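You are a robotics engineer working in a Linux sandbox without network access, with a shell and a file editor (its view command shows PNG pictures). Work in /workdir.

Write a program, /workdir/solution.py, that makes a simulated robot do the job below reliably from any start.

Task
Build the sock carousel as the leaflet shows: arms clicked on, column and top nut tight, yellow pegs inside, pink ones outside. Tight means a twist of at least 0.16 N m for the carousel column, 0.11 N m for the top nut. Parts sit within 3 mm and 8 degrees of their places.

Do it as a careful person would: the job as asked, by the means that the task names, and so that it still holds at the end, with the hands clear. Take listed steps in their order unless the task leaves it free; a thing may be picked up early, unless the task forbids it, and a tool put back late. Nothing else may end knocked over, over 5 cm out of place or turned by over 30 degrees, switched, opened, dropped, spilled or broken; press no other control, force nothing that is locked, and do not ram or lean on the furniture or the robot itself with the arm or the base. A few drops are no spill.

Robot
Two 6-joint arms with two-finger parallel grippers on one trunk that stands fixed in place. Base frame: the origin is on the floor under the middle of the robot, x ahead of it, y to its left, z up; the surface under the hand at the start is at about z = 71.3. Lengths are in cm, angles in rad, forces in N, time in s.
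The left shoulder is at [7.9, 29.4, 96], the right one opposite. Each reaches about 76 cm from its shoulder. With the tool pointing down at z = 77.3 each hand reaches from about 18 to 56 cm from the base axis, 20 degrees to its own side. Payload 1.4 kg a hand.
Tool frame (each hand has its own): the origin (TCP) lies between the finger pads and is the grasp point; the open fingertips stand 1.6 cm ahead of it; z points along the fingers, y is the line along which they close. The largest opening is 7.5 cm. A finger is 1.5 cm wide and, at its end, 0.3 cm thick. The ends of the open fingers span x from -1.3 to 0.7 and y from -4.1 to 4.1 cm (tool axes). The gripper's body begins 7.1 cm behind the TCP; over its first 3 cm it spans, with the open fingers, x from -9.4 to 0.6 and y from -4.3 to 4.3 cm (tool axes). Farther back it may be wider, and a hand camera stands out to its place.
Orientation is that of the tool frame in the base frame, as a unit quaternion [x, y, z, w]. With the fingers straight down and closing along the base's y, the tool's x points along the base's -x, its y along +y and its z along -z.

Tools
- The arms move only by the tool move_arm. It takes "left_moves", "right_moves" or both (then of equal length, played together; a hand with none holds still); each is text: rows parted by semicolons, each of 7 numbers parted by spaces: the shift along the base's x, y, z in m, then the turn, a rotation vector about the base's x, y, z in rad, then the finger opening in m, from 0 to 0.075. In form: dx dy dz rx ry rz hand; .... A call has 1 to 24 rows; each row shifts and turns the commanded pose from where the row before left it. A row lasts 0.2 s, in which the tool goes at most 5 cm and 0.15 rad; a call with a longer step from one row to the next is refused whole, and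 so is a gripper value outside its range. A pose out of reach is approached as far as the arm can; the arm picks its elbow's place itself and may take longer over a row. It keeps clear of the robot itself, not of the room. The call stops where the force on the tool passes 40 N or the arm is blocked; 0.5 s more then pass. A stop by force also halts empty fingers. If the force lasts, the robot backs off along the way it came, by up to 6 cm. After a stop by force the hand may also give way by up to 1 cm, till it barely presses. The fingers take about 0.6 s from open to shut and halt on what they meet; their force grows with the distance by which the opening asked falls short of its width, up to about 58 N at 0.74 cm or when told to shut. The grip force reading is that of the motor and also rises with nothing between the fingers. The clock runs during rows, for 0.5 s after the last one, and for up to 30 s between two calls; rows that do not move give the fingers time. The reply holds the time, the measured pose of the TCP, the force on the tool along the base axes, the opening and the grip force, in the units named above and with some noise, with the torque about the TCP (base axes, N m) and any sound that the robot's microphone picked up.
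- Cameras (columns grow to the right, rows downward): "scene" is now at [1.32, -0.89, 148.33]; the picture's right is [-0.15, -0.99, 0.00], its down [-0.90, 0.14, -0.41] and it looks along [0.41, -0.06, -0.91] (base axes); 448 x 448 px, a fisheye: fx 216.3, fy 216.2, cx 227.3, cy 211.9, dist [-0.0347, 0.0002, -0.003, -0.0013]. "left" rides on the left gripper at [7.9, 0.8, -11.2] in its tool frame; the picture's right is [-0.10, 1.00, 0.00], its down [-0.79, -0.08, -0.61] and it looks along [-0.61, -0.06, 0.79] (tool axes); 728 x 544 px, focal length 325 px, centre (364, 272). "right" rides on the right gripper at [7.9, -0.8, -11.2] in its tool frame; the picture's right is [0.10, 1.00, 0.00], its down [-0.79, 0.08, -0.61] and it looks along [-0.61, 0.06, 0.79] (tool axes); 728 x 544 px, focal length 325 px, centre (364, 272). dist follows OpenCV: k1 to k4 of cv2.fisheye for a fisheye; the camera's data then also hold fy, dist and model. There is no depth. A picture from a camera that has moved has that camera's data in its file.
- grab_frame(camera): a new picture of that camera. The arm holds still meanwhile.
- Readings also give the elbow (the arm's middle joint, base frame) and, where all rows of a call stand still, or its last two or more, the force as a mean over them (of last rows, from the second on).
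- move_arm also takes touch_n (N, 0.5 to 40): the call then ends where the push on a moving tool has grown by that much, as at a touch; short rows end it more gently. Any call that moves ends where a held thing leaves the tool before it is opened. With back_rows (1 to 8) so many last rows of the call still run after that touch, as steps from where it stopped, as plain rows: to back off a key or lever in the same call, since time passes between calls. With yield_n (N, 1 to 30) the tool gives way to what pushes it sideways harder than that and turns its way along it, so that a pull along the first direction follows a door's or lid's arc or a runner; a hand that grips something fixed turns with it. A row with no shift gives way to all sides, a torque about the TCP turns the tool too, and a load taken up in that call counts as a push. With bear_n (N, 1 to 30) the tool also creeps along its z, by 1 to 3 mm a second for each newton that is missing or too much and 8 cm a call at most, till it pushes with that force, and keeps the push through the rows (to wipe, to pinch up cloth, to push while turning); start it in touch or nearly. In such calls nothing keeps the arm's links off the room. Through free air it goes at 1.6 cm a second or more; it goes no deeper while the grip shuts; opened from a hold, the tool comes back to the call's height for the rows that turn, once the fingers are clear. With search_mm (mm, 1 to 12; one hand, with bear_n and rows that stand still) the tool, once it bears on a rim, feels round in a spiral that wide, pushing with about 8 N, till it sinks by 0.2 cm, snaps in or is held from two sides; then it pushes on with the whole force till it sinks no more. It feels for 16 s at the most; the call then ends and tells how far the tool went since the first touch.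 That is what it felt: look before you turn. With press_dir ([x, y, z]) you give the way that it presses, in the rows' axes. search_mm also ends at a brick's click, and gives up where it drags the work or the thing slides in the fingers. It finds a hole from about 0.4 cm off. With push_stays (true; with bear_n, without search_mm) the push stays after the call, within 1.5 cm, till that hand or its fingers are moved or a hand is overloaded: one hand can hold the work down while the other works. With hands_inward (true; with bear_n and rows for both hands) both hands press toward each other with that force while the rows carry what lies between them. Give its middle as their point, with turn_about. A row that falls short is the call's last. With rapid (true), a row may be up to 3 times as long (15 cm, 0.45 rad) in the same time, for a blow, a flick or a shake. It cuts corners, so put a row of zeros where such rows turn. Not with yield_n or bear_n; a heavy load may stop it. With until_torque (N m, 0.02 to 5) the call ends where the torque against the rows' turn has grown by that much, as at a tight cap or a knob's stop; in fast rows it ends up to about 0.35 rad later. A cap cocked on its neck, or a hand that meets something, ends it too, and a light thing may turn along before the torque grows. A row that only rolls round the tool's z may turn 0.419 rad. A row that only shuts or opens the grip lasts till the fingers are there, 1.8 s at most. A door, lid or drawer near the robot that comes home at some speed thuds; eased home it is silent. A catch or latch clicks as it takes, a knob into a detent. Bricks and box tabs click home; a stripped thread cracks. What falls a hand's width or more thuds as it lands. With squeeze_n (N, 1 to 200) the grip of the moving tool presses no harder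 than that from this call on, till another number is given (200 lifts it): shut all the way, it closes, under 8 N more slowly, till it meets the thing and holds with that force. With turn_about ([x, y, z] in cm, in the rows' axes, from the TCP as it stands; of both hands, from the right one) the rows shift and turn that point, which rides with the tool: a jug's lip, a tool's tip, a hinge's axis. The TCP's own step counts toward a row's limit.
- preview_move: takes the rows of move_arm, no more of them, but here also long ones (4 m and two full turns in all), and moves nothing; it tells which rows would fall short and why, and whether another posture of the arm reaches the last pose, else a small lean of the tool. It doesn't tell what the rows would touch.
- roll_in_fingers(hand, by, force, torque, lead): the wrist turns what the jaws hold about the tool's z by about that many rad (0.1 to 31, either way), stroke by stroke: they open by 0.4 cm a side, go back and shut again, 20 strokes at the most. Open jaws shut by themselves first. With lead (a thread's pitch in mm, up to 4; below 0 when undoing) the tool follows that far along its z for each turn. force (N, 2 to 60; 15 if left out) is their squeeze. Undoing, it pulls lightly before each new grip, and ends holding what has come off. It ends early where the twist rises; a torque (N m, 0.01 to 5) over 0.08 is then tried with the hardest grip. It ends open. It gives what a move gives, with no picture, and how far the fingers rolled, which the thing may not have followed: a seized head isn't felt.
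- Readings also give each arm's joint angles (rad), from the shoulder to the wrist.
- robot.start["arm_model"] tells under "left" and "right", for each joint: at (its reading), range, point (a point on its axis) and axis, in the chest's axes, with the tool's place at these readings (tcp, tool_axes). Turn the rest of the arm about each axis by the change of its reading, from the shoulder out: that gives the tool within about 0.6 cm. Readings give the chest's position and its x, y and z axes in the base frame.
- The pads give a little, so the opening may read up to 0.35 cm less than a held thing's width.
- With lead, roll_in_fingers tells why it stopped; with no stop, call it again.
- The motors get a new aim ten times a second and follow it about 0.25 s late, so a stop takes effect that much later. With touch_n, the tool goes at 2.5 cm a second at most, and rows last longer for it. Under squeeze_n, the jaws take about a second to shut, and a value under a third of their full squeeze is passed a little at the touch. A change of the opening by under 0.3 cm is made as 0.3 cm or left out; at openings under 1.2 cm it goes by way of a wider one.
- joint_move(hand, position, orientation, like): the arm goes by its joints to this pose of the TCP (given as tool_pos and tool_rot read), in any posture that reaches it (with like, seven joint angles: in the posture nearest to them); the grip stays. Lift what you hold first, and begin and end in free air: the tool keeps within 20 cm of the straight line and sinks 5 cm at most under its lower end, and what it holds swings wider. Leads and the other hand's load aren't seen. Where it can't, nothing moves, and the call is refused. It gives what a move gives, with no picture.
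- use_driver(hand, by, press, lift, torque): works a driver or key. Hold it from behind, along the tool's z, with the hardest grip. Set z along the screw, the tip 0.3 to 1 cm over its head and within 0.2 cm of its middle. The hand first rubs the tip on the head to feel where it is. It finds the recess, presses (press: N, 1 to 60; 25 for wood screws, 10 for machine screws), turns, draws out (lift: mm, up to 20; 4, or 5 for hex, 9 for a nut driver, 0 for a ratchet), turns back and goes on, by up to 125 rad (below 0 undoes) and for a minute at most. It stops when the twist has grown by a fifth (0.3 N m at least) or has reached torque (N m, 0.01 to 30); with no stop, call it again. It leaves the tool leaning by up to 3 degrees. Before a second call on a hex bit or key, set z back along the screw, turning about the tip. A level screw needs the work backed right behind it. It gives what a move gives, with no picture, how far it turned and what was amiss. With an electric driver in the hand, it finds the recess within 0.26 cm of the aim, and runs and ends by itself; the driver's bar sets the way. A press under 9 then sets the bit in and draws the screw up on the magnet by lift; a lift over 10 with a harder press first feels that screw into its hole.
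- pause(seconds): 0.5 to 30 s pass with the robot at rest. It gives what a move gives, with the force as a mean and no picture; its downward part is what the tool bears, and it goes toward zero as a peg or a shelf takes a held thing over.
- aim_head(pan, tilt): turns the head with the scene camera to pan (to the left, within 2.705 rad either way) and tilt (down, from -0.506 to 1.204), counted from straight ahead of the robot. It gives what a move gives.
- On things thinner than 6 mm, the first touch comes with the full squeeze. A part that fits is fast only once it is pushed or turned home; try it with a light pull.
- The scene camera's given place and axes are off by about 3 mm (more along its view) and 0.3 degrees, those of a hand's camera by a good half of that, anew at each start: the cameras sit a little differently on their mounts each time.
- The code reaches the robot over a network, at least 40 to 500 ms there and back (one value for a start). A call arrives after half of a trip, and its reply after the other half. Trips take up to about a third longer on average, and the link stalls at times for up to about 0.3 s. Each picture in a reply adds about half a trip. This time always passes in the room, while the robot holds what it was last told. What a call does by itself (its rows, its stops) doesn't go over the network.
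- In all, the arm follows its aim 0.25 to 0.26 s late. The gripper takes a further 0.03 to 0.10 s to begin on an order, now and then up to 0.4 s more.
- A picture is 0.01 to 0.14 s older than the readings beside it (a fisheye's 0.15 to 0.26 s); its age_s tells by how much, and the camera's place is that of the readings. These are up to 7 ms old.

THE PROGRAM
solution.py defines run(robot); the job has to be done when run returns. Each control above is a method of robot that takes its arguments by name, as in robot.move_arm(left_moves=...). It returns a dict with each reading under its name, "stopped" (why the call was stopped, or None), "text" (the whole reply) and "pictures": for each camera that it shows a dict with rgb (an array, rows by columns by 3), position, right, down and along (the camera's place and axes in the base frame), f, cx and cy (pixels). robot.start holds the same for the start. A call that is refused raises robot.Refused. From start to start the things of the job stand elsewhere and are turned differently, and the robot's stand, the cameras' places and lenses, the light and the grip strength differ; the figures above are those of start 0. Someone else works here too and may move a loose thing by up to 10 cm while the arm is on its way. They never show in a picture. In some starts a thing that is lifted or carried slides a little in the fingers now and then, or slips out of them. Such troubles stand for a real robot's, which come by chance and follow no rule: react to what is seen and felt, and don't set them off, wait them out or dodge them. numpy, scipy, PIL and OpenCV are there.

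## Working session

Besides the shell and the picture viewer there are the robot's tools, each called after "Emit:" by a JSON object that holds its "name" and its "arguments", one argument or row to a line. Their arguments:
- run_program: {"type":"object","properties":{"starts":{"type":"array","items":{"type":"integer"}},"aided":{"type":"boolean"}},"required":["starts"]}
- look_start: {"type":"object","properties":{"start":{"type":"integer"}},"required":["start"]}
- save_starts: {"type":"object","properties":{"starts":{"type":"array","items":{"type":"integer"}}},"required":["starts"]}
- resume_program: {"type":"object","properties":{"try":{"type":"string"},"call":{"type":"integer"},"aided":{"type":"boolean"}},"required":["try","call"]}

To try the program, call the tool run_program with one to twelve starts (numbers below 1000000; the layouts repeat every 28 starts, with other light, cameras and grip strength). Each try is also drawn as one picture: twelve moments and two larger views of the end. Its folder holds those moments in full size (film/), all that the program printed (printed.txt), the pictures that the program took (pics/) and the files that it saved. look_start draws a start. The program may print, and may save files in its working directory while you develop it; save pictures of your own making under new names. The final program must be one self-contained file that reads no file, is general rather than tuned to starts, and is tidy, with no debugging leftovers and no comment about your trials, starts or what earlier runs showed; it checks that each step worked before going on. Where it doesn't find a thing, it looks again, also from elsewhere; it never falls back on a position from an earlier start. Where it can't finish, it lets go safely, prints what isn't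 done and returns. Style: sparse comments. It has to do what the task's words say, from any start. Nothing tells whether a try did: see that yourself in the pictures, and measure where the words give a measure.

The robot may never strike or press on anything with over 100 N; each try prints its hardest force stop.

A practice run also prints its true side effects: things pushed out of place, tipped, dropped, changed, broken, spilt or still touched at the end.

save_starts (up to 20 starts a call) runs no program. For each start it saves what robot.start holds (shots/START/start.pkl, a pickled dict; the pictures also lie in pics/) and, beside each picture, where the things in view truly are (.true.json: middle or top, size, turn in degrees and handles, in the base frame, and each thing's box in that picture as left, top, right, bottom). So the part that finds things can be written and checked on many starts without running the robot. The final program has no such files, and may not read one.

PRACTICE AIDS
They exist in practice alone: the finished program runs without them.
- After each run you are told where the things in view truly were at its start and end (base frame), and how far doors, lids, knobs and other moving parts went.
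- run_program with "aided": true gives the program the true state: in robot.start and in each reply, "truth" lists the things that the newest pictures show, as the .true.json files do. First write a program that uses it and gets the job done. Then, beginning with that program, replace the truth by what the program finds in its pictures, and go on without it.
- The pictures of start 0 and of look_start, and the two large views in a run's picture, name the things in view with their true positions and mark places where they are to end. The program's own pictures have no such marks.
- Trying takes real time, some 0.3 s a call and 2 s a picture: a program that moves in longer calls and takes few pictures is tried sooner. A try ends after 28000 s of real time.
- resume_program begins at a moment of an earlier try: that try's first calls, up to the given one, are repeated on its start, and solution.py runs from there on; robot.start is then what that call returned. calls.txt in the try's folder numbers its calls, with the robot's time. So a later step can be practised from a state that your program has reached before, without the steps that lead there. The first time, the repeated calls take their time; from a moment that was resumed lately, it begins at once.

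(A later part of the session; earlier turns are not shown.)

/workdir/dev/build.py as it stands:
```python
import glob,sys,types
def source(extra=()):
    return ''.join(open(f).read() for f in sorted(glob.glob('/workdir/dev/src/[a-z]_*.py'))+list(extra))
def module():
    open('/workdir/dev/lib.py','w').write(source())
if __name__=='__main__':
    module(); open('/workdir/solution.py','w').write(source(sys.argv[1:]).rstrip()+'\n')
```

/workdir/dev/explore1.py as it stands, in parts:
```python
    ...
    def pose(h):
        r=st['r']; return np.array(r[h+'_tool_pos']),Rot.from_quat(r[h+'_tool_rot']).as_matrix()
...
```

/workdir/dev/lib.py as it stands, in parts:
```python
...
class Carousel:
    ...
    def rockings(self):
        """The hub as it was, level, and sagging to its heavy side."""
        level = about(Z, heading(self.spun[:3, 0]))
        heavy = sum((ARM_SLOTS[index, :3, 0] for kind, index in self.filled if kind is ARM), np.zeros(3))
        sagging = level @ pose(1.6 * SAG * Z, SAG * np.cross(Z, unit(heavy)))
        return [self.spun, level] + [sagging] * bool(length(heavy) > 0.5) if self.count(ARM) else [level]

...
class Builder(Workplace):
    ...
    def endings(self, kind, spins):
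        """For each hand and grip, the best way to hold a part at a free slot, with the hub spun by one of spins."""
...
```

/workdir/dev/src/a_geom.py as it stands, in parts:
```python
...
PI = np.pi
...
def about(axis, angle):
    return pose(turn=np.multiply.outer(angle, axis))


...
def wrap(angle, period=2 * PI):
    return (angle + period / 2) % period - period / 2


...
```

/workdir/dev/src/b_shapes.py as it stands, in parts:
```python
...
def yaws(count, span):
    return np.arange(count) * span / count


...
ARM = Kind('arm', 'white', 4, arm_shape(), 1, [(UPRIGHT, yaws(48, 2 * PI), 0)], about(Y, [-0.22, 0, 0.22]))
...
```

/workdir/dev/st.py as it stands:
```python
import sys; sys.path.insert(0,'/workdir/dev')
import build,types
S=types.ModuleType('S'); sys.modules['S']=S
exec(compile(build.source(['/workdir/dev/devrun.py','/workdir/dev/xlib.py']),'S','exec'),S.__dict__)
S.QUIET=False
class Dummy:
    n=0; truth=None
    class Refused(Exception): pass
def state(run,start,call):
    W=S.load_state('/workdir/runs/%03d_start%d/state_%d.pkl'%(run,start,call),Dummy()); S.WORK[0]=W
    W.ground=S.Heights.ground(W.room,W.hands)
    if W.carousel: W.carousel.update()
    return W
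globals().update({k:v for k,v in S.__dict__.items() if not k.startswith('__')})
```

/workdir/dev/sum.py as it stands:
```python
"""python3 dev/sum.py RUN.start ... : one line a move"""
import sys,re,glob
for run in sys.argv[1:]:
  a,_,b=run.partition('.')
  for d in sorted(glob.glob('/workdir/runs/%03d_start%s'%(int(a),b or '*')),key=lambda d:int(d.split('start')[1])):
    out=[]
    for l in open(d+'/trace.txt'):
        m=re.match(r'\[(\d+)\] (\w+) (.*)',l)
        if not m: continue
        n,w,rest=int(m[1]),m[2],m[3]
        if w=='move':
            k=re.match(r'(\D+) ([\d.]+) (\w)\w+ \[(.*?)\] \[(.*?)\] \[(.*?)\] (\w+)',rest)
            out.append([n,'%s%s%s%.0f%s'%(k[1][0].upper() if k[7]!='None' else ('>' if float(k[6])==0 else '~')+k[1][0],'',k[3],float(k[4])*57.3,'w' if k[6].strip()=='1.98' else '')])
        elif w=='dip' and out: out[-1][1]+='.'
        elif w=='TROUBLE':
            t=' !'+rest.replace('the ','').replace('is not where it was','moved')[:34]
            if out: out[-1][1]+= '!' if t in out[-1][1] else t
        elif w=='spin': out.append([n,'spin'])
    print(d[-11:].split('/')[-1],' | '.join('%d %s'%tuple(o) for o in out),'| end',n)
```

```bash
cd /workdir && awk -F'[][]' '$2>=394 && $2<=436' runs/061_start46/trace.txt | grep "move\|confirm\|TROUBLE\|pick" | cut -c1-170;  awk -F'[][]' '$2>=92 && $2<=128' runs/061_start46/trace.txt | grep "met\|dip" | cut -c1-170; awk -F'[][]' '$2>=362 && $2<=640' runs/061_start44/trace.txt | grep "move\|dip\|sunk\|TROUBLE\|drag\|ERR" | sed -E 's/dz .*\)\] +//' | cut -c1-150 | head -90
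```

```text
[394] move nut 4.37 right [0.91] [0.41] [2.85] 0 [68.05 -4.61 74.98]
[399] confirm nut 0.44 84.05 0.73 1.00 [-1.48 -1.49 -0.19 -0.   -0.   -0.01] [ 0.38  0.46 -0.19]
[399] TROUBLE the nut is not where it was
[401] move nut 5.06 right [0.91] [0.41] [2.85] 0 [68.06 -4.6  74.98]
[403] confirm nut 0.42 86.06 0.68 1.00 [-1.7  -2.12 -0.03  0.    0.    0.05] [ 0.06  0.07 -0.03]
[403] TROUBLE the nut is not where it was
[405] move nut 5.88 right [0.91] [0.41] [2.85] 0 [68.08 -4.6  74.98]
[407] confirm nut 0.94 83.93 0.92 1.00 [ 0.12 -0.03 -0.24  0.    0.   -0.07] [ 0.38  0.45 -0.15]
[410] confirm nut 0.60 84.05 0.85 1.00 [ 0.09  1.3   0.19 -0.   -0.    0.05] [-0.65 -0.91  0.19]
[410] TROUBLE the nut is not where it was
[412] move nut 8.08 right [0.99] [0.49] [0.] None [68.95 -2.41 75.  ]
[414] confirm nut 0.24 77.58 0.00 0.47 [-0.06 -0.02  0.05  0.    0.   -0.  ] [-0.05  0.01  0.05]
[414] TROUBLE the nut is not where it was
[416] move nut 7.55 right [0.91] [1.11] [2.75] None [68.06 -4.58 74.99]
[418] confirm nut 0.85 82.89 0.93 1.00 [ 0.09  0.02 -0.17  0.    0.   -0.01] [ 0.02  0.02 -0.01]
[421] confirm nut 0.85 86.07 0.84 1.00 [-0.07  0.24 -0.16  0.    0.    0.  ] [ 0.53  0.55 -0.16]
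[422] pick miss [-0.04 -0.04 -0.02 -0.    0.01  0.  ]
[436] move nut 0.65 left [0.35] [0.06] [2.85] 0 [37.95  4.17 74.99]
   [107] met 0.38/75 dz -0.05 spun [0. 0. 0.] [0. 0. 0.] [(-74.0, 0)]  ERR column lean 30 along -1.05 prior -1.11 lat 1.35
   [110] met 0.96/98 dz -0.01 spun [0. 0. 0.] [0. 0. 0.] [(-74.0, 0)]  ERR column lean 30 along 0.03 prior 0.00 lat 0.06
   [113] met 0.94/98 dz -0.00 spun [0. 0. 0.] [0. 0. 0.] [(-74.0, 0)]  ERR column lean 30 along -0.04 prior -0.07 lat 0.03
[114] dip 0.61 [-0.2 -1.   1.6] [([33.2, 25.0, 83.0], 130.0, 1, 77.0)]
   [115] met 0.89/101 dz -0.06 spun [0. 0. 0.] [0. 0. 0.] [(-74.0, 0)]  ERR column lean 30 along 0.02 prior -0.04 lat 0.09
   [123] met 0.63/250 dz 0.04 spun [0. 0. 0.] [0. 0. 0.] [(-74.0, 0)] 
[123] inspect column 0 0.38 met 0.81 181.81 colour 0.87 1.00
   [126] met 0.75/272 dz 0.03 spun [0. 0. 0.] [0. 0. 0.] [(-74.0, 0)] 
[362] move arm 4.72 right [0.7] [0.24] [1.8] 2 [60.45  0.84 74.5 ]
   [376] met 0.75/38 0.98/621 SKEW seen 1.0 true 1 ERR arm lean 40 along -0.01 prior -0.04 lat 0.08
   [378] met 0.79/63 0.97/700 SKEW seen -0.2 true -1 ERR arm lean 40 along -0.10 prior -0.14 lat 0.08
   [384] met 0.54/68 0.96/750 SKEW seen 0.3 true 0 ERR arm lean 40 along -0.12 prior -0.15 lat 0.05
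   [387] met 0.85/63 0.95/749 SKEW seen 1.2 true 1 ERR arm lean 40 along -0.08 prior -0.11 lat 0.03
[388] dip 0.03 [-4.5 -6.7  1.7] [([36.2, 25.2, 87.3], 71.0, 1, 86.8)]
   [389] met 0.83/68 0.97/793 SKEW seen 1.5 true 1 ERR arm lean 40 along -0.15 prior -0.19 lat 0.04
[389] sunk -0.09 [-0.01 -0.04  0.02] [0.04 0.09 0.09]
   [391] met 0.83/68 0.95/771 SKEW seen 1.4 true 1 ERR arm lean 40 along -0.17 prior -0.19 lat 0.06
   [398] met 0.63/79 0.69/745 SKEW seen 0.3 true -1 ERR arm lean 40 along -0.17 prior -0.20 lat 0.10
   [402] met 0.83/68 0.98/744 SKEW seen 0.1 true 0 ERR arm lean 40 along -0.10 prior -0.13 lat 0.03
   [404] met 0.82/68 0.97/743 SKEW seen 0.4 true 0 ERR arm lean 40 along -0.18 prior -0.21 lat 0.06
   [409] met 0.87/69 0.96/744 SKEW seen 0.6 true 0 ERR arm lean 40 along -0.12 prior -0.14 lat 0.03
[410] dip 0.00 [-2.5 -2.9  2.7] [([36.2, 25.2, 87.4], 70.0, 1, 86.8)]
   [411] met 0.77/69 0.96/793 SKEW seen 0.7 true 0 ERR arm lean 40 along -0.18 prior -0.20 lat 0.13
[411] sunk -0.09 [-0.05 -0.18  0.07] [0.08 0.05 0.09]
   [413] met 0.81/65 0.96/774 SKEW seen 0.6 true 0 ERR arm lean 40 along -0.16 prior -0.19 lat 0.05
   [416] met 0.77/67 0.97/745 SKEW seen 1.2 true 1 ERR arm lean 40 along -0.20 prior -0.24 lat 0.03
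   [420] met 0.74/49 0.98/750 SKEW seen -1.4 true -2 ERR arm lean 40 along -0.17 prior -0.20 lat 0.05
   [425] met 0.78/67 0.97/743 SKEW seen -1.2 true -1 ERR arm lean 40 along -0.23 prior -0.26 lat 0.06
   [427] met 0.68/55 0.97/746 SKEW seen -1.6 true -2 ERR arm lean 40 along -0.14 prior -0.17 lat 0.03
[432] dip 0.04 [-2.9 -3.7  2.8] [([36.4, 25.3, 87.4], 68.0, 0, 86.8)]
   [433] met 0.85/67 0.98/790 SKEW seen -1.2 true -2 ERR arm lean 40 along -0.17 prior -0.20 lat 0.08
[433] sunk -0.08 [-0.05 -0.18  0.07] [0.2  0.21 0.08]
   [435] met 0.62/57 0.97/756 SKEW seen -1.2 true -2 ERR arm lean 40 along -0.19 prior -0.23 lat 0.07
   [442] met 0.74/64 0.96/742 SKEW seen 1.3 true 1 ERR arm lean 40 along -0.13 prior -0.18 lat 0.03
   [447] met 0.88/59 0.96/748 SKEW seen -1.2 true -2 ERR arm lean 40 along -0.19 prior -0.23 lat 0.03
   [452] met 0.79/66 0.96/746 SKEW seen 0.5 true 0 ERR arm lean 40 along -0.16 prior -0.21 lat 0.05
   [455] met 0.82/64 0.95/757 SKEW seen 0.0 true 0 ERR arm lean 40 along -0.18 prior -0.23 lat 0.07
[456] dip 0.10 [-1.4 -3.7  4. ] [([36.2, 25.0, 87.3], 70.0, 0, 86.8)]
   [457] met 0.83/73 0.97/780 SKEW seen 0.3 true 0 ERR arm lean 40 along -0.02 prior -0.08 lat 0.12
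[457] sunk 0.01 [-0.04 -0.13  0.05] [-0.   -0.04 -0.01]
   [459] met 0.84/61 0.95/752 SKEW seen 0.6 true 1 ERR arm lean 40 along -0.08 prior -0.13 lat 0.03
   [465] met 0.83/65 0.96/749 SKEW seen -0.8 true -1 ERR arm lean 40 along -0.07 prior -0.12 lat 0.01
   [470] met 0.76/51 0.97/752 SKEW seen -2.0 true -2 ERR arm lean 40 along -0.12 prior -0.15 lat 0.09
[471] dip 0.25 [-2.9 -2.2  2.3] [([36.4, 24.9, 87.2], 67.0, 1, 86.7)]
   [472] met 0.91/47 0.92/772 SKEW seen -1.5 true -2 ERR arm lean 40 along -0.08 prior -0.11 lat 0.09
[472] sunk 0.07 [-0.08 -0.27  0.1 ] [-0.01 -0.1  -0.07]
   [474] met 0.72/50 0.98/772 SKEW seen -1.4 true -2 ERR arm lean 40 along -0.15 prior -0.19 lat 0.05
   [481] met 0.87/62 0.96/750 SKEW seen -0.7 true -1 ERR arm lean 40 along -0.16 prior -0.21 lat 0.05
   [486] met 0.86/66 0.96/745 SKEW seen 0.2 true 0 ERR arm lean 40 along -0.13 prior -0.18 lat 0.00
[487] dip 0.89 [-4.  -4.8  1.2] [([36.2, 24.8, 86.5], 69.0, 1, 85.9)]
   [488] met 0.84/80 0.96/798 SKEW seen 0.2 true 0 ERR arm lean 40 along -0.04 prior -0.09 lat 0.04
[488] sunk 0.72 [-0.08 -0.26  0.1 ] [-0.03 -0.14 -0.72]
   [492] met 0.79/79 0.94/805 SKEW seen 0.3 true 0 ERR arm lean 40 along -0.14 prior -0.19 lat 0.08
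[496] move nut 63.62 right [0.99] [0.49] [0.] None [74.13 -7.89 74.99]
[498] TROUBLE the nut is not where it was
[498] move nut 63.56 right [0.99] [0.49] [0.] None [73.23 -5.71 75.  ]
[504] drag from [-0.14 -0.07 -0.   -0.    0.01 -0.  ] [-7.4 -1.1  3.4] [([73.9, -7.8, 75.0], -27.0, 0, 74.0)]
[505] drag to [-2.89  1.88 -1.53 -0.01  0.04  0.01] [ 9.   2.4 -3.4] [-2.3   1.93  0.  ]
[507] dragged [([73.7, -7.3, 75.0], -30.0, 0, 74.0)]
[507] TROUBLE the nut does not follow the fingertips
[509] move nut 63.67 right [0.99] [0.49] [0.] None [73.68 -6.72 74.99]
[516] drag from [ 0.04  0.04  0.38  0.   -0.01  0.  ] [-9.3 -3.2  4.5] [([74.0, -7.2, 75.0], -30.0, 0, 74.0)]
[517] drag to [-2.22  1.94  0.17 -0.   -0.01 -0.  ] [ 8.3  2.7 -2.8] [-2.3   1.93  0.  ]
[519] dragged [([72.5, -5.6, 75.0], -31.0, 0, 74.0)]
[519] move nut 63.68 right [0.99] [0.49] [0.] None [72.57 -4.71 74.99]
[525] drag from [-0.16 -0.04  0.15 -0.    0.   -0.  ] [-7.2 -2.3  2.7] [([72.6, -5.6, 75.0], -31.0, 0, 74.0)]
[526] drag to [-2.88  0.9  -0.07 -0.01  0.   -0.  ] [ 7.1  2.1 -2.2] [-2.82  1.03  0.  ]
[528] dragged [([70.5, -4.6, 75.0], -30.0, 0, 74.0)]
[528] move nut 11.69 right [0.91] [0.41] [0.] None [70.59 -4.03 74.99]
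[532] drag from [ 0.1   0.27  0.5   0.01 -0.01  0.  ] [-9.2 -2.5  4.7] [([70.8, -4.5, 75.0], -30.0, 0, 74.0)]
[533] drag to [-2.42 -1.55  0.27  0.01 -0.01 -0.01] [ 8.   3.1 -1.6] [-2.82 -1.03  0.  ]
[535] dragged [([67.6, -5.5, 75.0], -27.0, 0, 74.0)]
[535] move nut 5.15 right [0.8] [0.32] [2.85] 0 [67.99 -5.45 75.  ]
   [546] met 0.85/52 0.94/487 ERR nut lean 46 along 0.49 prior 0.81 lat 0.19
   [550] met 0.92/54 0.96/478 ERR nut lean 46 along 0.44 prior 0.74 lat 0.11
   [555] met 0.91/51 0.94/498 ERR nut lean 46 along 0.49 prior 0.77 lat 0.14
   [559] met 0.87/36 0.92/479 ERR nut lean 46 along 0.38 prior 0.71 lat 0.09
   [561] met 0.89/44 0.96/502 ERR nut lean 46 along 0.52 prior 0.83 lat 0.10
[562] dip 0.32 [-0.1 -0.3  1.7] [([34.0, 19.1, 89.1], 15.0, 0, 88.1)]
   [563] met 0.95/37 0.94/485 ERR nut lean 46 along 0.56 prior 0.86 lat 0.15
[563] sunk 0.27 [-0.02 -0.04  0.02] [ 0.15  0.28 -0.27]
   [565] met 0.83/34 0.95/518 ERR nut lean 46 along 0.58 prior 0.85 lat 0.17
   [570] met 0.91/52 0.95/496 ERR nut lean 46 along 0.44 prior 0.70 lat 0.15
   [576] met 0.87/48 0.97/509 ERR nut lean 46 along 0.45 prior 0.79 lat 0.16
   [578] met 0.78/35 0.96/517 ERR nut lean 46 along 0.53 prior 0.82 lat 0.06
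   [583] met 0.89/52 0.93/490 ERR nut lean 46 along 0.50 prior 0.73 lat 0.13
[587] dip 0.18 [-2.2 -5.6  2.6] [([33.8, 19.0, 89.1], 16.0, 2, 88.0)]
   [588] met 0.97/31 0.96/468 ERR nut lean 46 along 0.56 prior 0.78 lat 0.08
[588] sunk 0.24 [ 0.09  0.18 -0.07] [ 0.01  0.16 -0.24]
   [590] met 0.75/40 0.97/482 ERR nut lean 46 along 0.34 prior 0.60 lat 0.03
   [595] met 0.92/50 0.96/501 ERR nut lean 46 along 0.45 prior 0.75 lat 0.14
   [597] met 0.92/44 0.95/501 ERR nut lean 46 along 0.47 prior 0.77 lat 0.17
[598] dip 0.31 [-3.3 -5.8  0.1] [([34.0, 19.2, 89.1], 15.0, 1, 88.0)]
   [599] met 0.89/41 0.90/478 ERR nut lean 46 along 0.77 prior 1.07 lat 0.06
[599] sunk 0.51 [ 0.07  0.13 -0.05] [ 0.3   0.67 -0.51]
```

```bash
cd /workdir && sed -n 150,385p dev/src/c_vision.py
```

```text
def edge_rows(picture, shape, frame, reach):
    """For each visible edge point: its miss in pixels, how a nudge of the shape moves it, strength and share."""
    eye = point(inverse(frame), picture.eye)
    points, directions, share = shape.edges(eye, 4 * length(eye - shape.middle) / picture.focal)
    points, directions = carry(frame, points), directions @ frame[:3, :3].T
    keep = picture.shows(points, shape)
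    if keep.sum() < 6:
        return np.zeros(0), np.zeros((0, 6)), np.zeros(0), np.zeros(0)
    points, directions = points[keep], directions[keep]
    pixels = picture.project(points)
    along = unit(picture.project(points + 1e-3 * directions) - pixels)
    normals = np.c_[-along[:, 1], along[:, 0]]
    miss, strength = find_edges(picture, pixels, normals, reach)
    slope = np.c_[normals * picture.focal, -(normals * (pixels - picture.centre)).sum(1)]
    slope = slope / picture.depth(points)[:, None] @ picture.camera[:3, :3].T
    return miss, np.c_[slope, np.cross(points - frame[:3, 3], slope)], strength, share[keep]


def stiffness(spread, axes=np.eye(3)):
    return both(axes) @ np.diag(1.0 / np.square(spread)) @ both(axes).T


@dataclass
class Fit:
    """frame with the information and pull of the edges about it, and the share of edges that were met."""
    frame: np.ndarray
    information: np.ndarray
    pull: np.ndarray
    met: float
    count: float


def fit(pictures, shape, start, prior, centre=None, reaches=(5, 4, 3, 2, 2)):
    """Moves a shape from start until its edges lie on those of the pictures; prior holds it to centre."""
    frame, centre = start, start if centre is None else centre
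    for reach in reaches:
        miss, rows, strength, share = map(np.concatenate, zip(*(edge_rows(p, shape, frame, reach) for p in pictures)))
        step, rest = np.zeros(6), miss
        for _ in range(4):
            weight = share * np.minimum(strength / 25, 1) ** 2 / (1 + (3 * rest / reach) ** 2) ** 2
            information, pull = rows.T @ (rows * weight[:, None]), rows.T @ (weight * miss)
            step = np.linalg.solve(information + prior, pull + prior @ gap(centre, frame))
            rest = miss - rows @ step
        frame = nudge(frame, step)
    met = (share * (np.abs(rest) < 0.9) * np.minimum(strength / 15, 1)).sum() / (share.sum() + 1)
    return Fit(frame, information, pull - information @ step, met, share.sum())


def agreement(picture, shape, frame, reach):
    """How well the shape's edges, as they stand, lie on edges of the picture."""
    miss, _, strength, share = edge_rows(picture, shape, frame, reach)
    return (share * np.tanh(strength / 15) * np.exp(-2 * (miss / reach) ** 2)).sum() / (share.sum() + 10)


def hunt(picture, shape, frame, reach):
    """The few poses up to reach across the picture in which the shape's edges agree best."""
    ticks = np.linspace(-reach, reach, 11)
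    trials = shifted(frame, np.array(list(product(ticks, ticks))) @ picture.camera[:3, :2].T)
    return sorted(trials, key=lambda trial: -agreement(picture, shape, trial, 5))[:4]


def coverage(picture, kind, frame):
    """Shares of the outline that are in view and of the right colour, and of its border that is so too or is known ground."""
    if picture.depth(carry(frame, kind.shape.corners)).min() < 2:
        return 0, 0, 0, 0
    corner, size = picture.window(kind.shape, frame, 8)
    body = picture.draw(kind.shape, frame, corner, size)
    core = grow(picture.draw(kind.shape, frame, corner, size, holes=True), -1)
    border = grow(body, 5) & ~grow(body, 2)
    free, colour, table, props = (crop(mask, corner, size) > 0 for mask in
                                  (picture.free, picture.masks[kind.colour], picture.masks['table'], picture.props))

    def share(mask, region):
        return (mask & region).sum() / (region.sum() + 1e-3)
    return share(free, body), share(colour, core & free), share(colour, border & free), share(table | props, border & (free | props))


def match_outline(picture, kind, frames, evidence, reach):
    """Slides each pose's outline over the evidence; gives the best score and shift in pixels for each."""
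    middle = picture.project(point(frames[0], kind.shape.middle))
    extent = max(np.abs(picture.project(carry(frame, kind.shape.corners)) - middle).max() for frame in frames[::2])
    scale = min(1.0, 30 / extent)
    half, reach = int(extent * scale) + 5, int(reach * scale) + 2
    corner = middle + 0.5 - (half + reach) / scale
    warp = np.float32([[scale, 0, (0.5 - corner[0]) * scale - 0.5], [0, scale, (0.5 - corner[1]) * scale - 0.5]])
    patch = cv2.warpAffine(evidence, warp, (2 * (half + reach),) * 2)
    found = []
    for frame in frames:
        body = picture.draw(kind.shape, frame, corner + reach / scale, (2 * half, 2 * half), scale, holes=True)
        border = grow(body, 3) & ~body
        template = np.float32(body / (body.sum() + 1) - border / (border.sum() + 1))
        _, score, _, best = cv2.minMaxLoc(cv2.matchTemplate(patch, template, cv2.TM_CCORR))
        found.append((score, (np.array(best) - reach) / scale))
    return found


def snap(picture, kind, frame, reach):
    """Slides a pose sideways by up to reach, until its outline covers the part's colour."""
    colour, table = (picture.masks[name] & picture.free for name in (kind.colour, 'table'))
    middle = point(frame, kind.shape.middle)
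    if picture.depth(carry(frame, kind.shape.corners)).min() < 2:
        return frame
    (score, shift), = match_outline(picture, kind, [frame], np.float32(colour + 0.45 * ~(colour | table)),
                                    reach * picture.focal / picture.depth(middle))
    return shifted(frame, picture.cast(picture.project(middle) + shift, middle[2]) - middle) if score > 0.4 else frame


@dataclass
class Sighting:
    kind: Kind
    frame: np.ndarray
    fit: Fit
    score: float
    seen: float
    vote: float
    perched: bool
    part: 'Part' = None


def lying_at(kind, rest, yaw, place, lift=0.0):
    frame = kind.shape.on_table(about(Z, yaw) @ rest)
    return shifted(frame, (place - point(frame, kind.shape.middle)) * (X + Y) + lift * Z)


def in_block(picture, place):
    return any(shape is BLOCK.shape and (np.abs(point(inverse(frame), place)) < shape.corners.max(0) - 0.9)[:2].all()
               for shape, frame, _ in picture.covers)


def guesses(picture, kind, evidence, pixel, reach, area, perched):
    every_yaw = max((turns for _, turns, _ in kind.rests), key=len)
    for rest, turns, handicap in [(tilt, every_yaw, 0.12) for tilt in kind.perches] if perched else kind.rests:
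        height = point(kind.shape.on_table(rest), kind.shape.middle)[2]
        lift = max(0, TABLE + 2.4 - height) if perched else 0
        place = picture.cast(pixel, height + lift)
        if not kind.shape.radius + 1 < picture.depth(place) < (40 if perched else 150):
            continue
        first = lying_at(kind, rest, 0, place, lift)
        if not 0.3 < area / (picture.draw(kind.shape, first).sum() + 1) < 6:
            continue
        frames = pose(place) @ about(Z, np.array(turns)) @ pose(-place) @ first
        found = match_outline(picture, kind, frames, evidence, reach)
        best = np.argmax([score for score, _ in found])
        if found[best][0] > 0.35:
            middle = pixel + found[best][1]
            if rest is UPRIGHT and kind in PEGS.values() and in_block(picture, picture.cast(middle, height + BLOCK_FLOOR)):
                lift = BLOCK_FLOOR
            frame = lying_at(kind, rest, turns[best], picture.cast(middle, height + lift), lift)
            yield frame, handicap
            if kind is COLUMN and len(turns) > 1:
                yield lying_at(kind, rest, turns[best] + PI, point(frame @ END_FOR_END, kind.shape.middle), lift), handicap


END_FOR_END = pose(COLLAR_TOP * Z, PI * X)
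COLUMN_BODY = Shape().solid(ring(1.65, 0), ring(1.65, COLLAR_TOP))


def spindle_sign(picture, frame):
    """Positive if the column's thin spindle is seen where this pose has it, negative if it is seen to be missing."""
    axis = carry(frame, np.outer(np.linspace(COLLAR_TOP + 0.15, SPINDLE_TOP - 0.2, 12), Z))
    lanes = axis + np.outer([0, -0.5, 0.5], unit(np.cross(frame[:3, 2], axis[0] - picture.eye)))[:, None]
    index, pixels, masks = picture.index(lanes), picture.project(lanes), picture.masks
    hidden = grow(picture.draw(COLUMN_BODY, frame), 1) | masks['pink'] | masks['yellow'] | masks['wood']
    shown = (picture.shows(lanes.reshape(-1, 3)).reshape(3, -1) & ~hidden[index]).all(0)
    along = unit(pixels[0, -1] - pixels[0, 0])
    miss, strength = find_edges(picture, pixels[1:].reshape(-1, 2), np.tile([-along[1], along[0]], (24, 1)), 2.5)
    edges = (np.tanh(strength / 20) * np.exp(-(miss / 2) ** 2)).reshape(2, -1).sum(0)
    return shown @ (edges - 0.7 - 0.5 * (masks['table'] | masks['teal'])[index][0]) / max(shown.sum(), 6)


def match_holes(picture, frame):
    """An arm's pose near frame, perhaps end for end, in which its bright top and dark holes match best."""
    grid = np.dstack(np.meshgrid(np.arange(-80, 81), np.arange(-24, 25), ARM_TOP * 10)) / 10
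    face = np.abs(grid[12:-12, 28:-28, :2])
    pattern = np.float32((face < [ARM_END, 0.85]).all(2)) * 0.6 + 0.4
    for rim, _ in ARM.shape.holes:
        pattern[(np.abs(grid[12:-12, 28:-28] - rim.mean(0)) <= np.ptp(rim, axis=0) / 2 + 0.01).all(2)] = 0
    options = []
    for trial in frame @ about(Z, np.linspace(-0.2, 0.2, 11)):
        spots = carry(trial, grid)
        at = np.float32(picture.project(spots))
        light = cv2.remap(picture.rgb, at[..., 0], at[..., 1], cv2.INTER_LINEAR).min(2)
        shown = picture.free[picture.index(spots)] & (light > 0)
        light = np.float32(np.where(shown, light, 0.8 * np.percentile(light * shown, 90)))
        for flip in (0, 1):
            scores = cv2.matchTemplate(light, pattern[:, ::1 - 2 * flip].copy(), cv2.TM_CCOEFF)
            _, score, _, best = cv2.minMaxLoc(scores)
            options.append((score, trial @ pose([best[0] / 10 - 2.8, best[1] / 10 - 1.2, 0], PI * flip * Z)))
    return max(options, key=lambda option: option[0])[1]


def judge(picture, kind, guess, handicap, slack, perched=False):
    """Fits and scores a guess; one that is perched may take any height and tilt."""
    guess, give = match_holes(picture, guess) if kind is ARM else guess, slack + 2 * perched
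    prior = stiffness([1 + perched, 1 + perched, 0.03 + give, *[0.005 + give / 12] * 2, 0.3])
    result = fit([picture], kind.shape, guess, prior, reaches=(7, 6) * perched + (5, 4, 3, 2, 2))
    seen, inside, outside, ground = coverage(picture, kind, result.frame)
    score = (inside - outside + result.met) / 2 - handicap - max(0, 0.25 - ground) * 2 - max(0, 0.7 - seen)
    score -= 0.03 * ((result.frame[2, 3] - guess[2, 3]) / (0.1 + give)) ** 2
    score -= 0.2 * perched * max(0, TABLE - 0.5 - carry(result.frame, kind.shape.corners)[:, 2].min())
    vote = 0.0
    if kind is COLUMN and guess[2, 2] < 0.5:
        vote = spindle_sign(picture, result.frame) - spindle_sign(picture, result.frame @ END_FOR_END)
    middle = point(result.frame, kind.shape.middle)
    place = picture.cast(picture.project(middle), point(guess, kind.shape.middle)[2])
    frame = about(Z, gap(result.frame, guess)[5]) @ guess
    frame = result.frame if perched else shifted(frame, place - point(frame, kind.shape.middle))
    return Sighting(kind, frame, result, score + 0.1 * min(vote, 0), seen, vote, perched)


def detect(picture, room, slack, kinds, strays):
    """The parts that rest on the table in a picture whose camera is known to within slack; strays may also be perched."""
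    sightings = []
    for colour in dict.fromkeys(kind.colour for kind in kinds):
        mask = picture.masks[colour] & picture.free
        if colour == 'white':
            mask &= ~picture.draw(LEAFLET, room.leaflet)
        mask = grow(grow(grow(mask, 1), -2), 1)
        evidence = np.float32(mask) + 0.45 * (~picture.free | picture.masks['pink'] | picture.masks['yellow']) * ~mask
        evidence = cv2.GaussianBlur(np.float32(evidence), (0, 0), 0.7)
        for _ in range(3):
            count, labels, boxes, centres = cv2.connectedComponentsWithStats(np.uint8(mask))
            for k in range(1, count):
                area, blob, options = boxes[k, 4], labels == k, []
                if area < 50 or not room.holds(picture.cast(centres[k], TABLE + 1), -1.5 - 2 * slack):
                    continue
                for perched, kind in [(False, kind) for kind in kinds] + [(True, kind) for kind in strays]:
                    if kind.colour == colour and not (perched and any(option.score > 0.8 for option in options)):
                        options += [judge(picture, kind, guess, handicap, slack, perched) for guess, handicap
                                    in guesses(picture, kind, evidence, centres[k], boxes[k, 2:4].max() / 2, area, perched)]
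                best = max((one for one in options if not one.perched or min(one.seen, one.fit.met) > 0.72),
                           key=lambda option: option.score, default=None)
                if best and best.score > 0.5 and room.holds(best.frame[:3, 3], -0.5 - 2 * slack):
                    sightings.append(best)
                    taken = grow(picture.draw(best.kind.shape, best.fit.frame), 3)
```

```bash
cd /workdir && sed -n 110,262p dev/src/d_arm.py; grep -H "does not click" runs/0[4-6]*/trace.txt | cut -d: -f1 | uniq -c
```

```text
# ---------------------------------------------------------------- the map

@dataclass(eq=False)
class Part:
    """votes: the evidence that a lying column points the way its frame has it."""
    kind: Kind
    frame: np.ndarray
    merit: float = 0.0
    seen_at: int = 0
    looks: int = 0
    rest: np.ndarray = None
    votes: float = 1.0
    perched: bool = False

    @property
    def middle(self):
        return point(self.frame, self.kind.shape.middle)

    @property
    def upright(self):
        return self.frame[2, 2] > 0.97

    def overlaps(self, other):
        if self.kind.colour != other.kind.colour and (BLOCK in (self.kind, other.kind) or self.perched or other.perched):
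            return False
        outlines = [cv2.convexHull(np.float32(carry(p.frame, p.kind.shape.corners)[:, :2])) for p in (self, other)]
        return cv2.intersectConvexConvex(*outlines)[0] > 0.3 * min(map(cv2.contourArea, outlines))


@dataclass
class View:
    """What one picture told: (part, its pose seen from the camera, the information on that) for each part."""
    arm: Linkage
    joints: np.ndarray
    gears: np.ndarray
    camera: np.ndarray
    notes: list = field(default_factory=list)


def measurement(picture, sighting, part):
    axes, result = both(picture.camera[:3, :3]), sighting.fit
    spread = np.linalg.inv(result.information + stiffness([3, 3, 3, 0.6, 0.6, 0.6]))
    frame = part.kind.like(nudge(result.frame, spread @ result.pull), part.frame)
    floor = np.diag(np.square([0.02, 0.02, 0.004 * picture.depth(part.middle), 0.01, 0.01, 0.01]))
    return part, inverse(picture.camera) @ frame, np.linalg.inv(axes.T @ spread @ axes + floor)


class Map:
    """The loose things on the table. Seeing them from many postures also reveals the arms' errors."""

    def __init__(self, room, arms):
        self.room, self.arms, self.parts, self.views, self.clock = room, arms, [], [], 0

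    def of(self, kind):
        return [part for part in self.parts if part.kind is kind]

    def sure(self, kind):
        return [part for part in self.of(kind) if part.looks and part.merit > 0.5]

    def put(self, kind, frame, merit, old=None):
        self.parts = [part for part in self.parts if part is not old] + [Part(kind, frame, merit, looks=1, rest=frame)]

    def prune(self, loose):
        """Drops doubles, and doubtful parts beyond the number of their kind that is loose."""
        ranked, self.parts = sorted(self.parts, key=lambda part: -part.merit), []
        for part in ranked:
            spare = len(self.sure(part.kind)) >= loose(part.kind) and part.merit < 0.7
            if not spare and not any(part.overlaps(other) for other in self.parts):
                self.parts.append(part)

    def common_shift(self, sightings, slack):
        offers = [(part.middle - point(s.frame, s.kind.shape.middle), k)
                  for k, s in enumerate(sightings) for part in self.of(s.kind)]
        offers = [(shift * (X + Y), k) for shift, k in offers if length(shift) < max(5 * slack, 2)]

        def support(shift):
            near = [(k, length(other - shift)) for other, k in offers]
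            return sum(max(np.exp(-d * d / 2) for j, d in near if j == k) for k in {k for k, _ in near})
        return max([np.zeros(3)] + [shift for shift, _ in offers], key=lambda s: support(s) - 0.1 * length(s))

    def absorb(self, picture, sightings, slack):
        self.clock += 1
        shift, news = self.common_shift(sightings, slack), []
        for sighting in sightings:
            frame, kind = shifted(sighting.frame, shift), sighting.kind
            middle = point(frame, kind.shape.middle)
            depth, sight = picture.depth(middle), unit(middle - picture.eye)
            merit = sighting.score * min(1, sighting.seen + 0.1) * min(1, 25 / depth, abs(sight[2]) / 0.45) ** 0.5
            if kind is COLUMN and self.outvoted(frame, sighting.vote, slack + 0.02 * depth):
                continue
            same = [part for part in self.of(kind)
                    if part.seen_at < self.clock and self.agrees(part, frame, slack + 0.02 * depth, sight)]
            sighting.part = min(same, key=lambda other: length(other.middle - middle), default=None)
            if sighting.part:
                sighting.part.merit, sighting.part.seen_at = max(sighting.part.merit, merit), self.clock
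                sighting.part.votes += sighting.vote
                if sighting.score > 0.8 and slack < 0.5 and picture.view.arm and not sighting.perched:
                    sighting.part.rest, sighting.part.perched = kind.like(frame, sighting.part.frame), False
            else:
                news.append((sighting, Part(kind, frame, merit, self.clock, rest=frame, votes=sighting.vote, perched=sighting.perched)))
        if slack <= 0.5:
            self.parts = [part for part in self.parts if part.seen_at == self.clock
                          or not self.is_gone(picture, replace(part, frame=shifted(part.frame, -shift)))]
        for sighting, part in news:
            rivals = [other for other in self.parts if self.clash(picture, part, other, slack)]
            sure = sighting.score > 0.75 and sighting.seen > 0.8 and part.merit > 0.6
            if all(other.seen_at < self.clock and (sure or part.merit > 0.9 * other.merit) for other in rivals):
                self.parts = [other for other in self.parts if other not in rivals] + [part]
                sighting.part = part
        for sighting in sightings:
            if sighting.part:
                sighting.part.looks += picture.view.arm is not None
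                if sighting.score > 0.65 and (picture.view.arm is not None or sighting.kind not in PEGS.values()):
                    picture.view.notes.append(measurement(picture, sighting, sighting.part))
        if picture.view.notes:
            self.views.append(picture.view)

    def outvoted(self, frame, vote, slack):
        """Whether a column is known to lie the other way round; if this vote tips the scale, that one is dropped."""
        for part in self.of(COLUMN):
            if self.agrees(part, frame @ END_FOR_END, slack):
                part.votes, part.seen_at = part.votes - vote, self.clock
                if part.votes >= 0:
                    return True
                self.parts.remove(part)
        return False

    def clash(self, picture, new, old, slack):
        """Whether the two would stand in each other's place, or are drawn from the same patch of the picture."""
        if length(new.middle - old.middle) > new.kind.shape.radius + old.kind.shape.radius + 3:
            return False
        if new.overlaps(old):
            return True
        if new.kind.colour != old.kind.colour or old.seen_at == self.clock:
            return False
        a, b = (picture.draw(part.kind.shape, part.frame) for part in (new, old))
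        return (a & b).sum() > 0.4 * min(a.sum(), b.sum()) or length(new.middle - old.middle) < 1.2 + 0.7 * slack

    @staticmethod
    def agrees(part, frame, slack, sight=np.zeros(3)):
        kind = part.kind
        step = gap(kind.like(frame, part.frame), part.frame)
        step[:3] -= 0.75 * (step[:3] @ sight) * sight
        return (length(step[3:]) < 0.15 + 0.5 / kind.shape.radius
                and length(step[:3]) < 0.2 + 1.2 * slack + (part.looks < 2))

    @staticmethod
    def is_gone(picture, part):
        shape = part.kind.shape
        if not 2 + shape.radius < picture.depth(part.middle) < 45:
            return False
      9 runs/056_start19/trace.txt
      1 runs/059_start0/trace.txt
      8 runs/059_start26/trace.txt
     17 runs/061_start48/trace.txt
```

```bash
cd /workdir && for r in 056_start19 059_start26 059_start0; do echo $r; python3 dev/sum.py $(echo $r | sed 's/^0//; s/_start/./') | cut -c1-900; grep "does not click\|\] dip" runs/$r/trace.txt | grep -B1 "does not click" | grep dip | cut -c1-170 | head -4; done; sed -n 262,275p dev/src/d_arm.py; sed -n 385,392p dev/src/c_vision.py
```

```text
056_start19
056_start19 42 ~al10 | 65 ~al30 !left arm was stopped: stopped in r | 84 ~al10 | 108 Cl75...... | 270 Hl30. | 304 ~pl20 | 325 Al10.. !arm does not click !left arm was stopped: stopped in r | 365 ~al10 | 389 Al10. !arm does not click | 427 ~ar30 | 451 Al10. | 487 Al10. | 522 Al10. | 557 Ar46 !fingers do not get round arm | 568 Ar46 !arm is not held properly | 581 spin | 592 Ar40 !arm moved | 600 ~ar30 | 620 Al0. !arm does not click | 661 spin | 668 Al0.. !arm does not click | 723 Al0.. !arm does not click | 796 spin | 803 Al0. !arm does not click | 840 Al10. !arm does not click | 895 Al0. !arm does not click | 947 spin | 954 spin | 961 spin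 | 968 Al30. !arm does not click | 1007 spin | 1014 Al30 !arm moved | end 1016
[350] dip 0.77 [-3.4  0.4 -0.6] [([43.0, 21.5, 86.3], -7.0, 178, 85.6)]
[405] dip 0.80 [-0.4  0.9  1.9] [([43.1, 21.6, 86.3], -6.0, 179, 85.7)]
[639] dip 0.92 [-0.5  1.7  1.4] [([33.4, 17.6, 86.5], -128.0, 178, 85.9)]
[702] dip 0.73 [-2.1  1.2  1.6] [([31.7, 19.8, 86.6], -155.0, 178, 86.0)]
059_start26
059_start26 46 ~ar10 | 67 ~yr30 | 87 ~cl-60 | 110 Cr75.......... !column does not go in | 331 Cr75..... | 486 Hl30. | 518 Al20. | 555 Al0. | 579 ~ar10 !right arm was stopped: stopped in  | 593 Al0. | 624 >ar40 | 636 >ar40 | 644 >ar40 | 652 >ar40 | 660 >ar40 | 669 >ar40 | 678 >ar40 | 687 >ar40 | 695 >ar40 | 702 >ar40 | 710 >ar40 | 726 >ar40 | 733 Ar30....... !arm does not click | 888 Al20. !arm does not click | 936 Al20. !arm does not click | 973 Al0. !arm does not click | 1011 Al20. !arm does not click | 1050 Al10. !arm does not click | 1100 Al10.. !arm does not click | 1160 Al10.......... !arm does not click | end 1340
[865] dip 0.76 [-3.4 -5.3 -0.6] [([25.5, 19.2, 86.6], 135.0, 178, 86.0)]
[914] dip 0.92 [-2.4 -0.5 -0.1] [([25.3, 19.0, 86.6], 139.0, 178, 85.9)]
[951] dip 0.81 [-0.1  0.   1.6] [([25.5, 19.2, 86.7], 136.0, 178, 86.1)]
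[989] dip 0.98 [0.  0.4 2.5] [([25.4, 19.1, 86.5], 137.0, 179, 85.9)]
059_start0
059_start0 44 ~cl90 | 68 Cl75. | 166 >hl52 | 176 ~nl40 | 198 ~yr50 | 224 >hl52 | 236 Hl52. | 272 Al-15. | 300 Al20. | 333 ~ar30 | 356 Al-15. !arm does not click | 400 Al0. | 429 ~ar20 | 454 Al10. | 487 Nl20.. | 624 Yl10. | 651 Yl10. | 677 Yr30. | 722 spin | 734 Yr30.. | 783 Pl20. | 819 Pl0. | 853 Pr30. | 890 spin | 901 Pr30. | end 946
[379] dip 0.54 [-1.3  1.   4.1] [([38.5, 24.9, 86.9], 3.0, 2, 86.3)]
            return False
        body = picture.draw(shape, part.frame)
        shown = body & picture.free
        return (shown.sum() > max(60, 0.4 * body.sum()) and picture.masks['table'][shown].mean() > 0.6
                and picture.masks[part.kind.colour][shown].mean() < 0.3)

    def adjust(self, rounds=3):
        """Least squares over the arms' errors and the parts' poses, with each camera's own jitter folded in."""
        parts = list({note[0]: None for view in self.views for note in view.notes})
        size = len(ERROR_SPREAD)
        slots = {arm: size * k + np.arange(size) for k, arm in enumerate(self.arms)}
        slots.update({part: size * len(self.arms) + 6 * k + np.arange(6) for k, part in enumerate(parts)})
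        total = size * len(self.arms) + 6 * len(parts)
        for _ in range(rounds):
                    taken = grow(picture.draw(best.kind.shape, best.fit.frame), 3)
                    evidence[taken] = np.minimum(evidence[taken], 0.3)
                    blob &= taken
                mask &= ~blob
            mask = grow(grow(mask, -2), 2)
    return sightings
```

```bash
cd /workdir && python3 dev/sum.py 61.48 | cut -c1-1500; awk -F'[][]' '$2>=545 && $2<=680' runs/061_start48/trace.txt | grep "move\|dip\|TROUBLE\|inspect\|set down\|seated\|push 32\|snap" | cut -c1-170 | head -40; grep " met .*spun" runs/061_start48/trace.txt | sed -E 's/ *\[([0-9]+)\].*\[\(([0-9.-]+), ([0-9]+)\)\].*/\1 \3/' | awk '$2>6' | head -5
```

```text
061_start48 43 ~al10 | 65 Cr68. | 174 Hl30. | 202 Al20 !arm is not held properly | 211 Al0. !arm does not click | 253 ~al20 | 273 Al20.. !arm does not click | 331 ~al20 | 351 Al10. !arm does not click | 393 Al10. !arm does not click | 438 ~al20 | 459 Al30. !arm does not click | 501 Al-15. !arm does not click | 546 Al46. !arm does not click | 586 Al30. | 619 spin | 626 Al20 !arm is not held properly | 635 Al20. !arm does not click | 676 Al-15. !arm does not click | 713 spin | 722 spin | 732 spin | 742 Al0. !arm does not click | 791 Al20. !arm does not click | 839 spin | 847 spin | 854 spin | 861 Ar46. !arm does not click | 912 spin | 922 spin | 929 Al20. !arm does not click | 975 spin | 982 Al20. !arm does not click | 1031 Al0. !arm does not click | 1070 spin | 1077 spin | 1085 Al0 !fingers do not get round arm | 1095 spin | 1103 spin | 1110 spin | 1118 Al30 !arm moved | 1123 spin | 1132 spin | 1139 spin | 1146 Al20 !arm does not come in line | 1183 spin | 1192 spin | 1202 Al-15. !arm does not click | 1253 spin | 1261 Al40. !arm does not click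 | end 1301
[546] move arm 3.67 left [0.8] [0.32] [1.8] 0 [42.08  7.88 74.5 ]
[563] dip 0.82 [0.7 0.4 1.6] [([38.0, 24.6, 86.4], 7.0, 178, 85.7)]
[572] push 32 [-2.7 -0.2  3.4] 
[573] TROUBLE the arm does not click
[582] set down [([41.4, 8.1, 74.6], 0.0, 179, 74.0)]
[586] move arm 4.54 left [0.52] [1.04] [1.8] 2 [33.32  1.36 74.49]
[611] dip 0.70 [-1.5  0.5  0.9] [([26.2, 23.1, 86.8], -173.0, 2, 86.1)]
[613] push 6 [-0.9 -0.4 11.8] snap
[615] seated [-1.  -0.4  2.5] [([26.3, 23.1, 86.5], -173.0, 1, 85.9)]
[619] inspect arm 2 0.01 met 0.99 129.00 colour 0.98 0.78
[626] move arm 2.62 left [0.35] [0.06] [1.8] 0 [42.01  7.92 74.5 ]
[633] TROUBLE the arm is not held properly
[635] move arm 2.91 left [0.35] [0.06] [1.8] 0 [41.4   7.48 74.5 ]
[654] dip 0.83 [-1.1 -1.2  2.3] [([37.8, 22.1, 86.8], -16.0, 178, 86.1)]
[661] push 32 [ 0.7 -1.7 27.1] 
[662] TROUBLE the arm does not click
[672] set down [([40.5, 7.6, 74.7], -4.0, 180, 74.2)]
[676] move arm 4.32 left [-0.26] [0.03] [1.8] 0 [41.15  7.34 74.5 ]
1161 15
1164 8
1167 18
```

```bash
cd /workdir && cat > /tmp/t.py <<'E'
from st import *
W=state(61,52,303); C=W.carousel; print(C.frame[:3,3],C.filled and [(k.name,i) for k,i in C.filled])
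s0=C.spun.copy()
for name,sp in (('as is',s0),('wrong',pose([0,-0.23,0.09],np.radians([-1.2,-4.7,-44.4]))),('level',about(Z,-44.4/57.3)),('sag',C.rockings()[-1])):
    C.spun=sp
    for a in wrap(yaws(12,2*PI)):
        e=W.endings(ARM,[a]); print(len(e),end=' ')
    print(name)
E
dev/py /tmp/t.py
```

```text
[27.36 26.01 74.  ] [('column', 0), ('hub', 0), ('arm', 0), ('arm', 2), ('arm', 1)]
7 2 9 15 15 13 8 7 8 12 15 14 as is
0 2 0 0 0 0 0 0 0 0 0 1 wrong
14 16 13 8 7 7 12 16 14 7 2 8 level
8 2 8 13 15 12 7 7 9 10 14 13 sag
```

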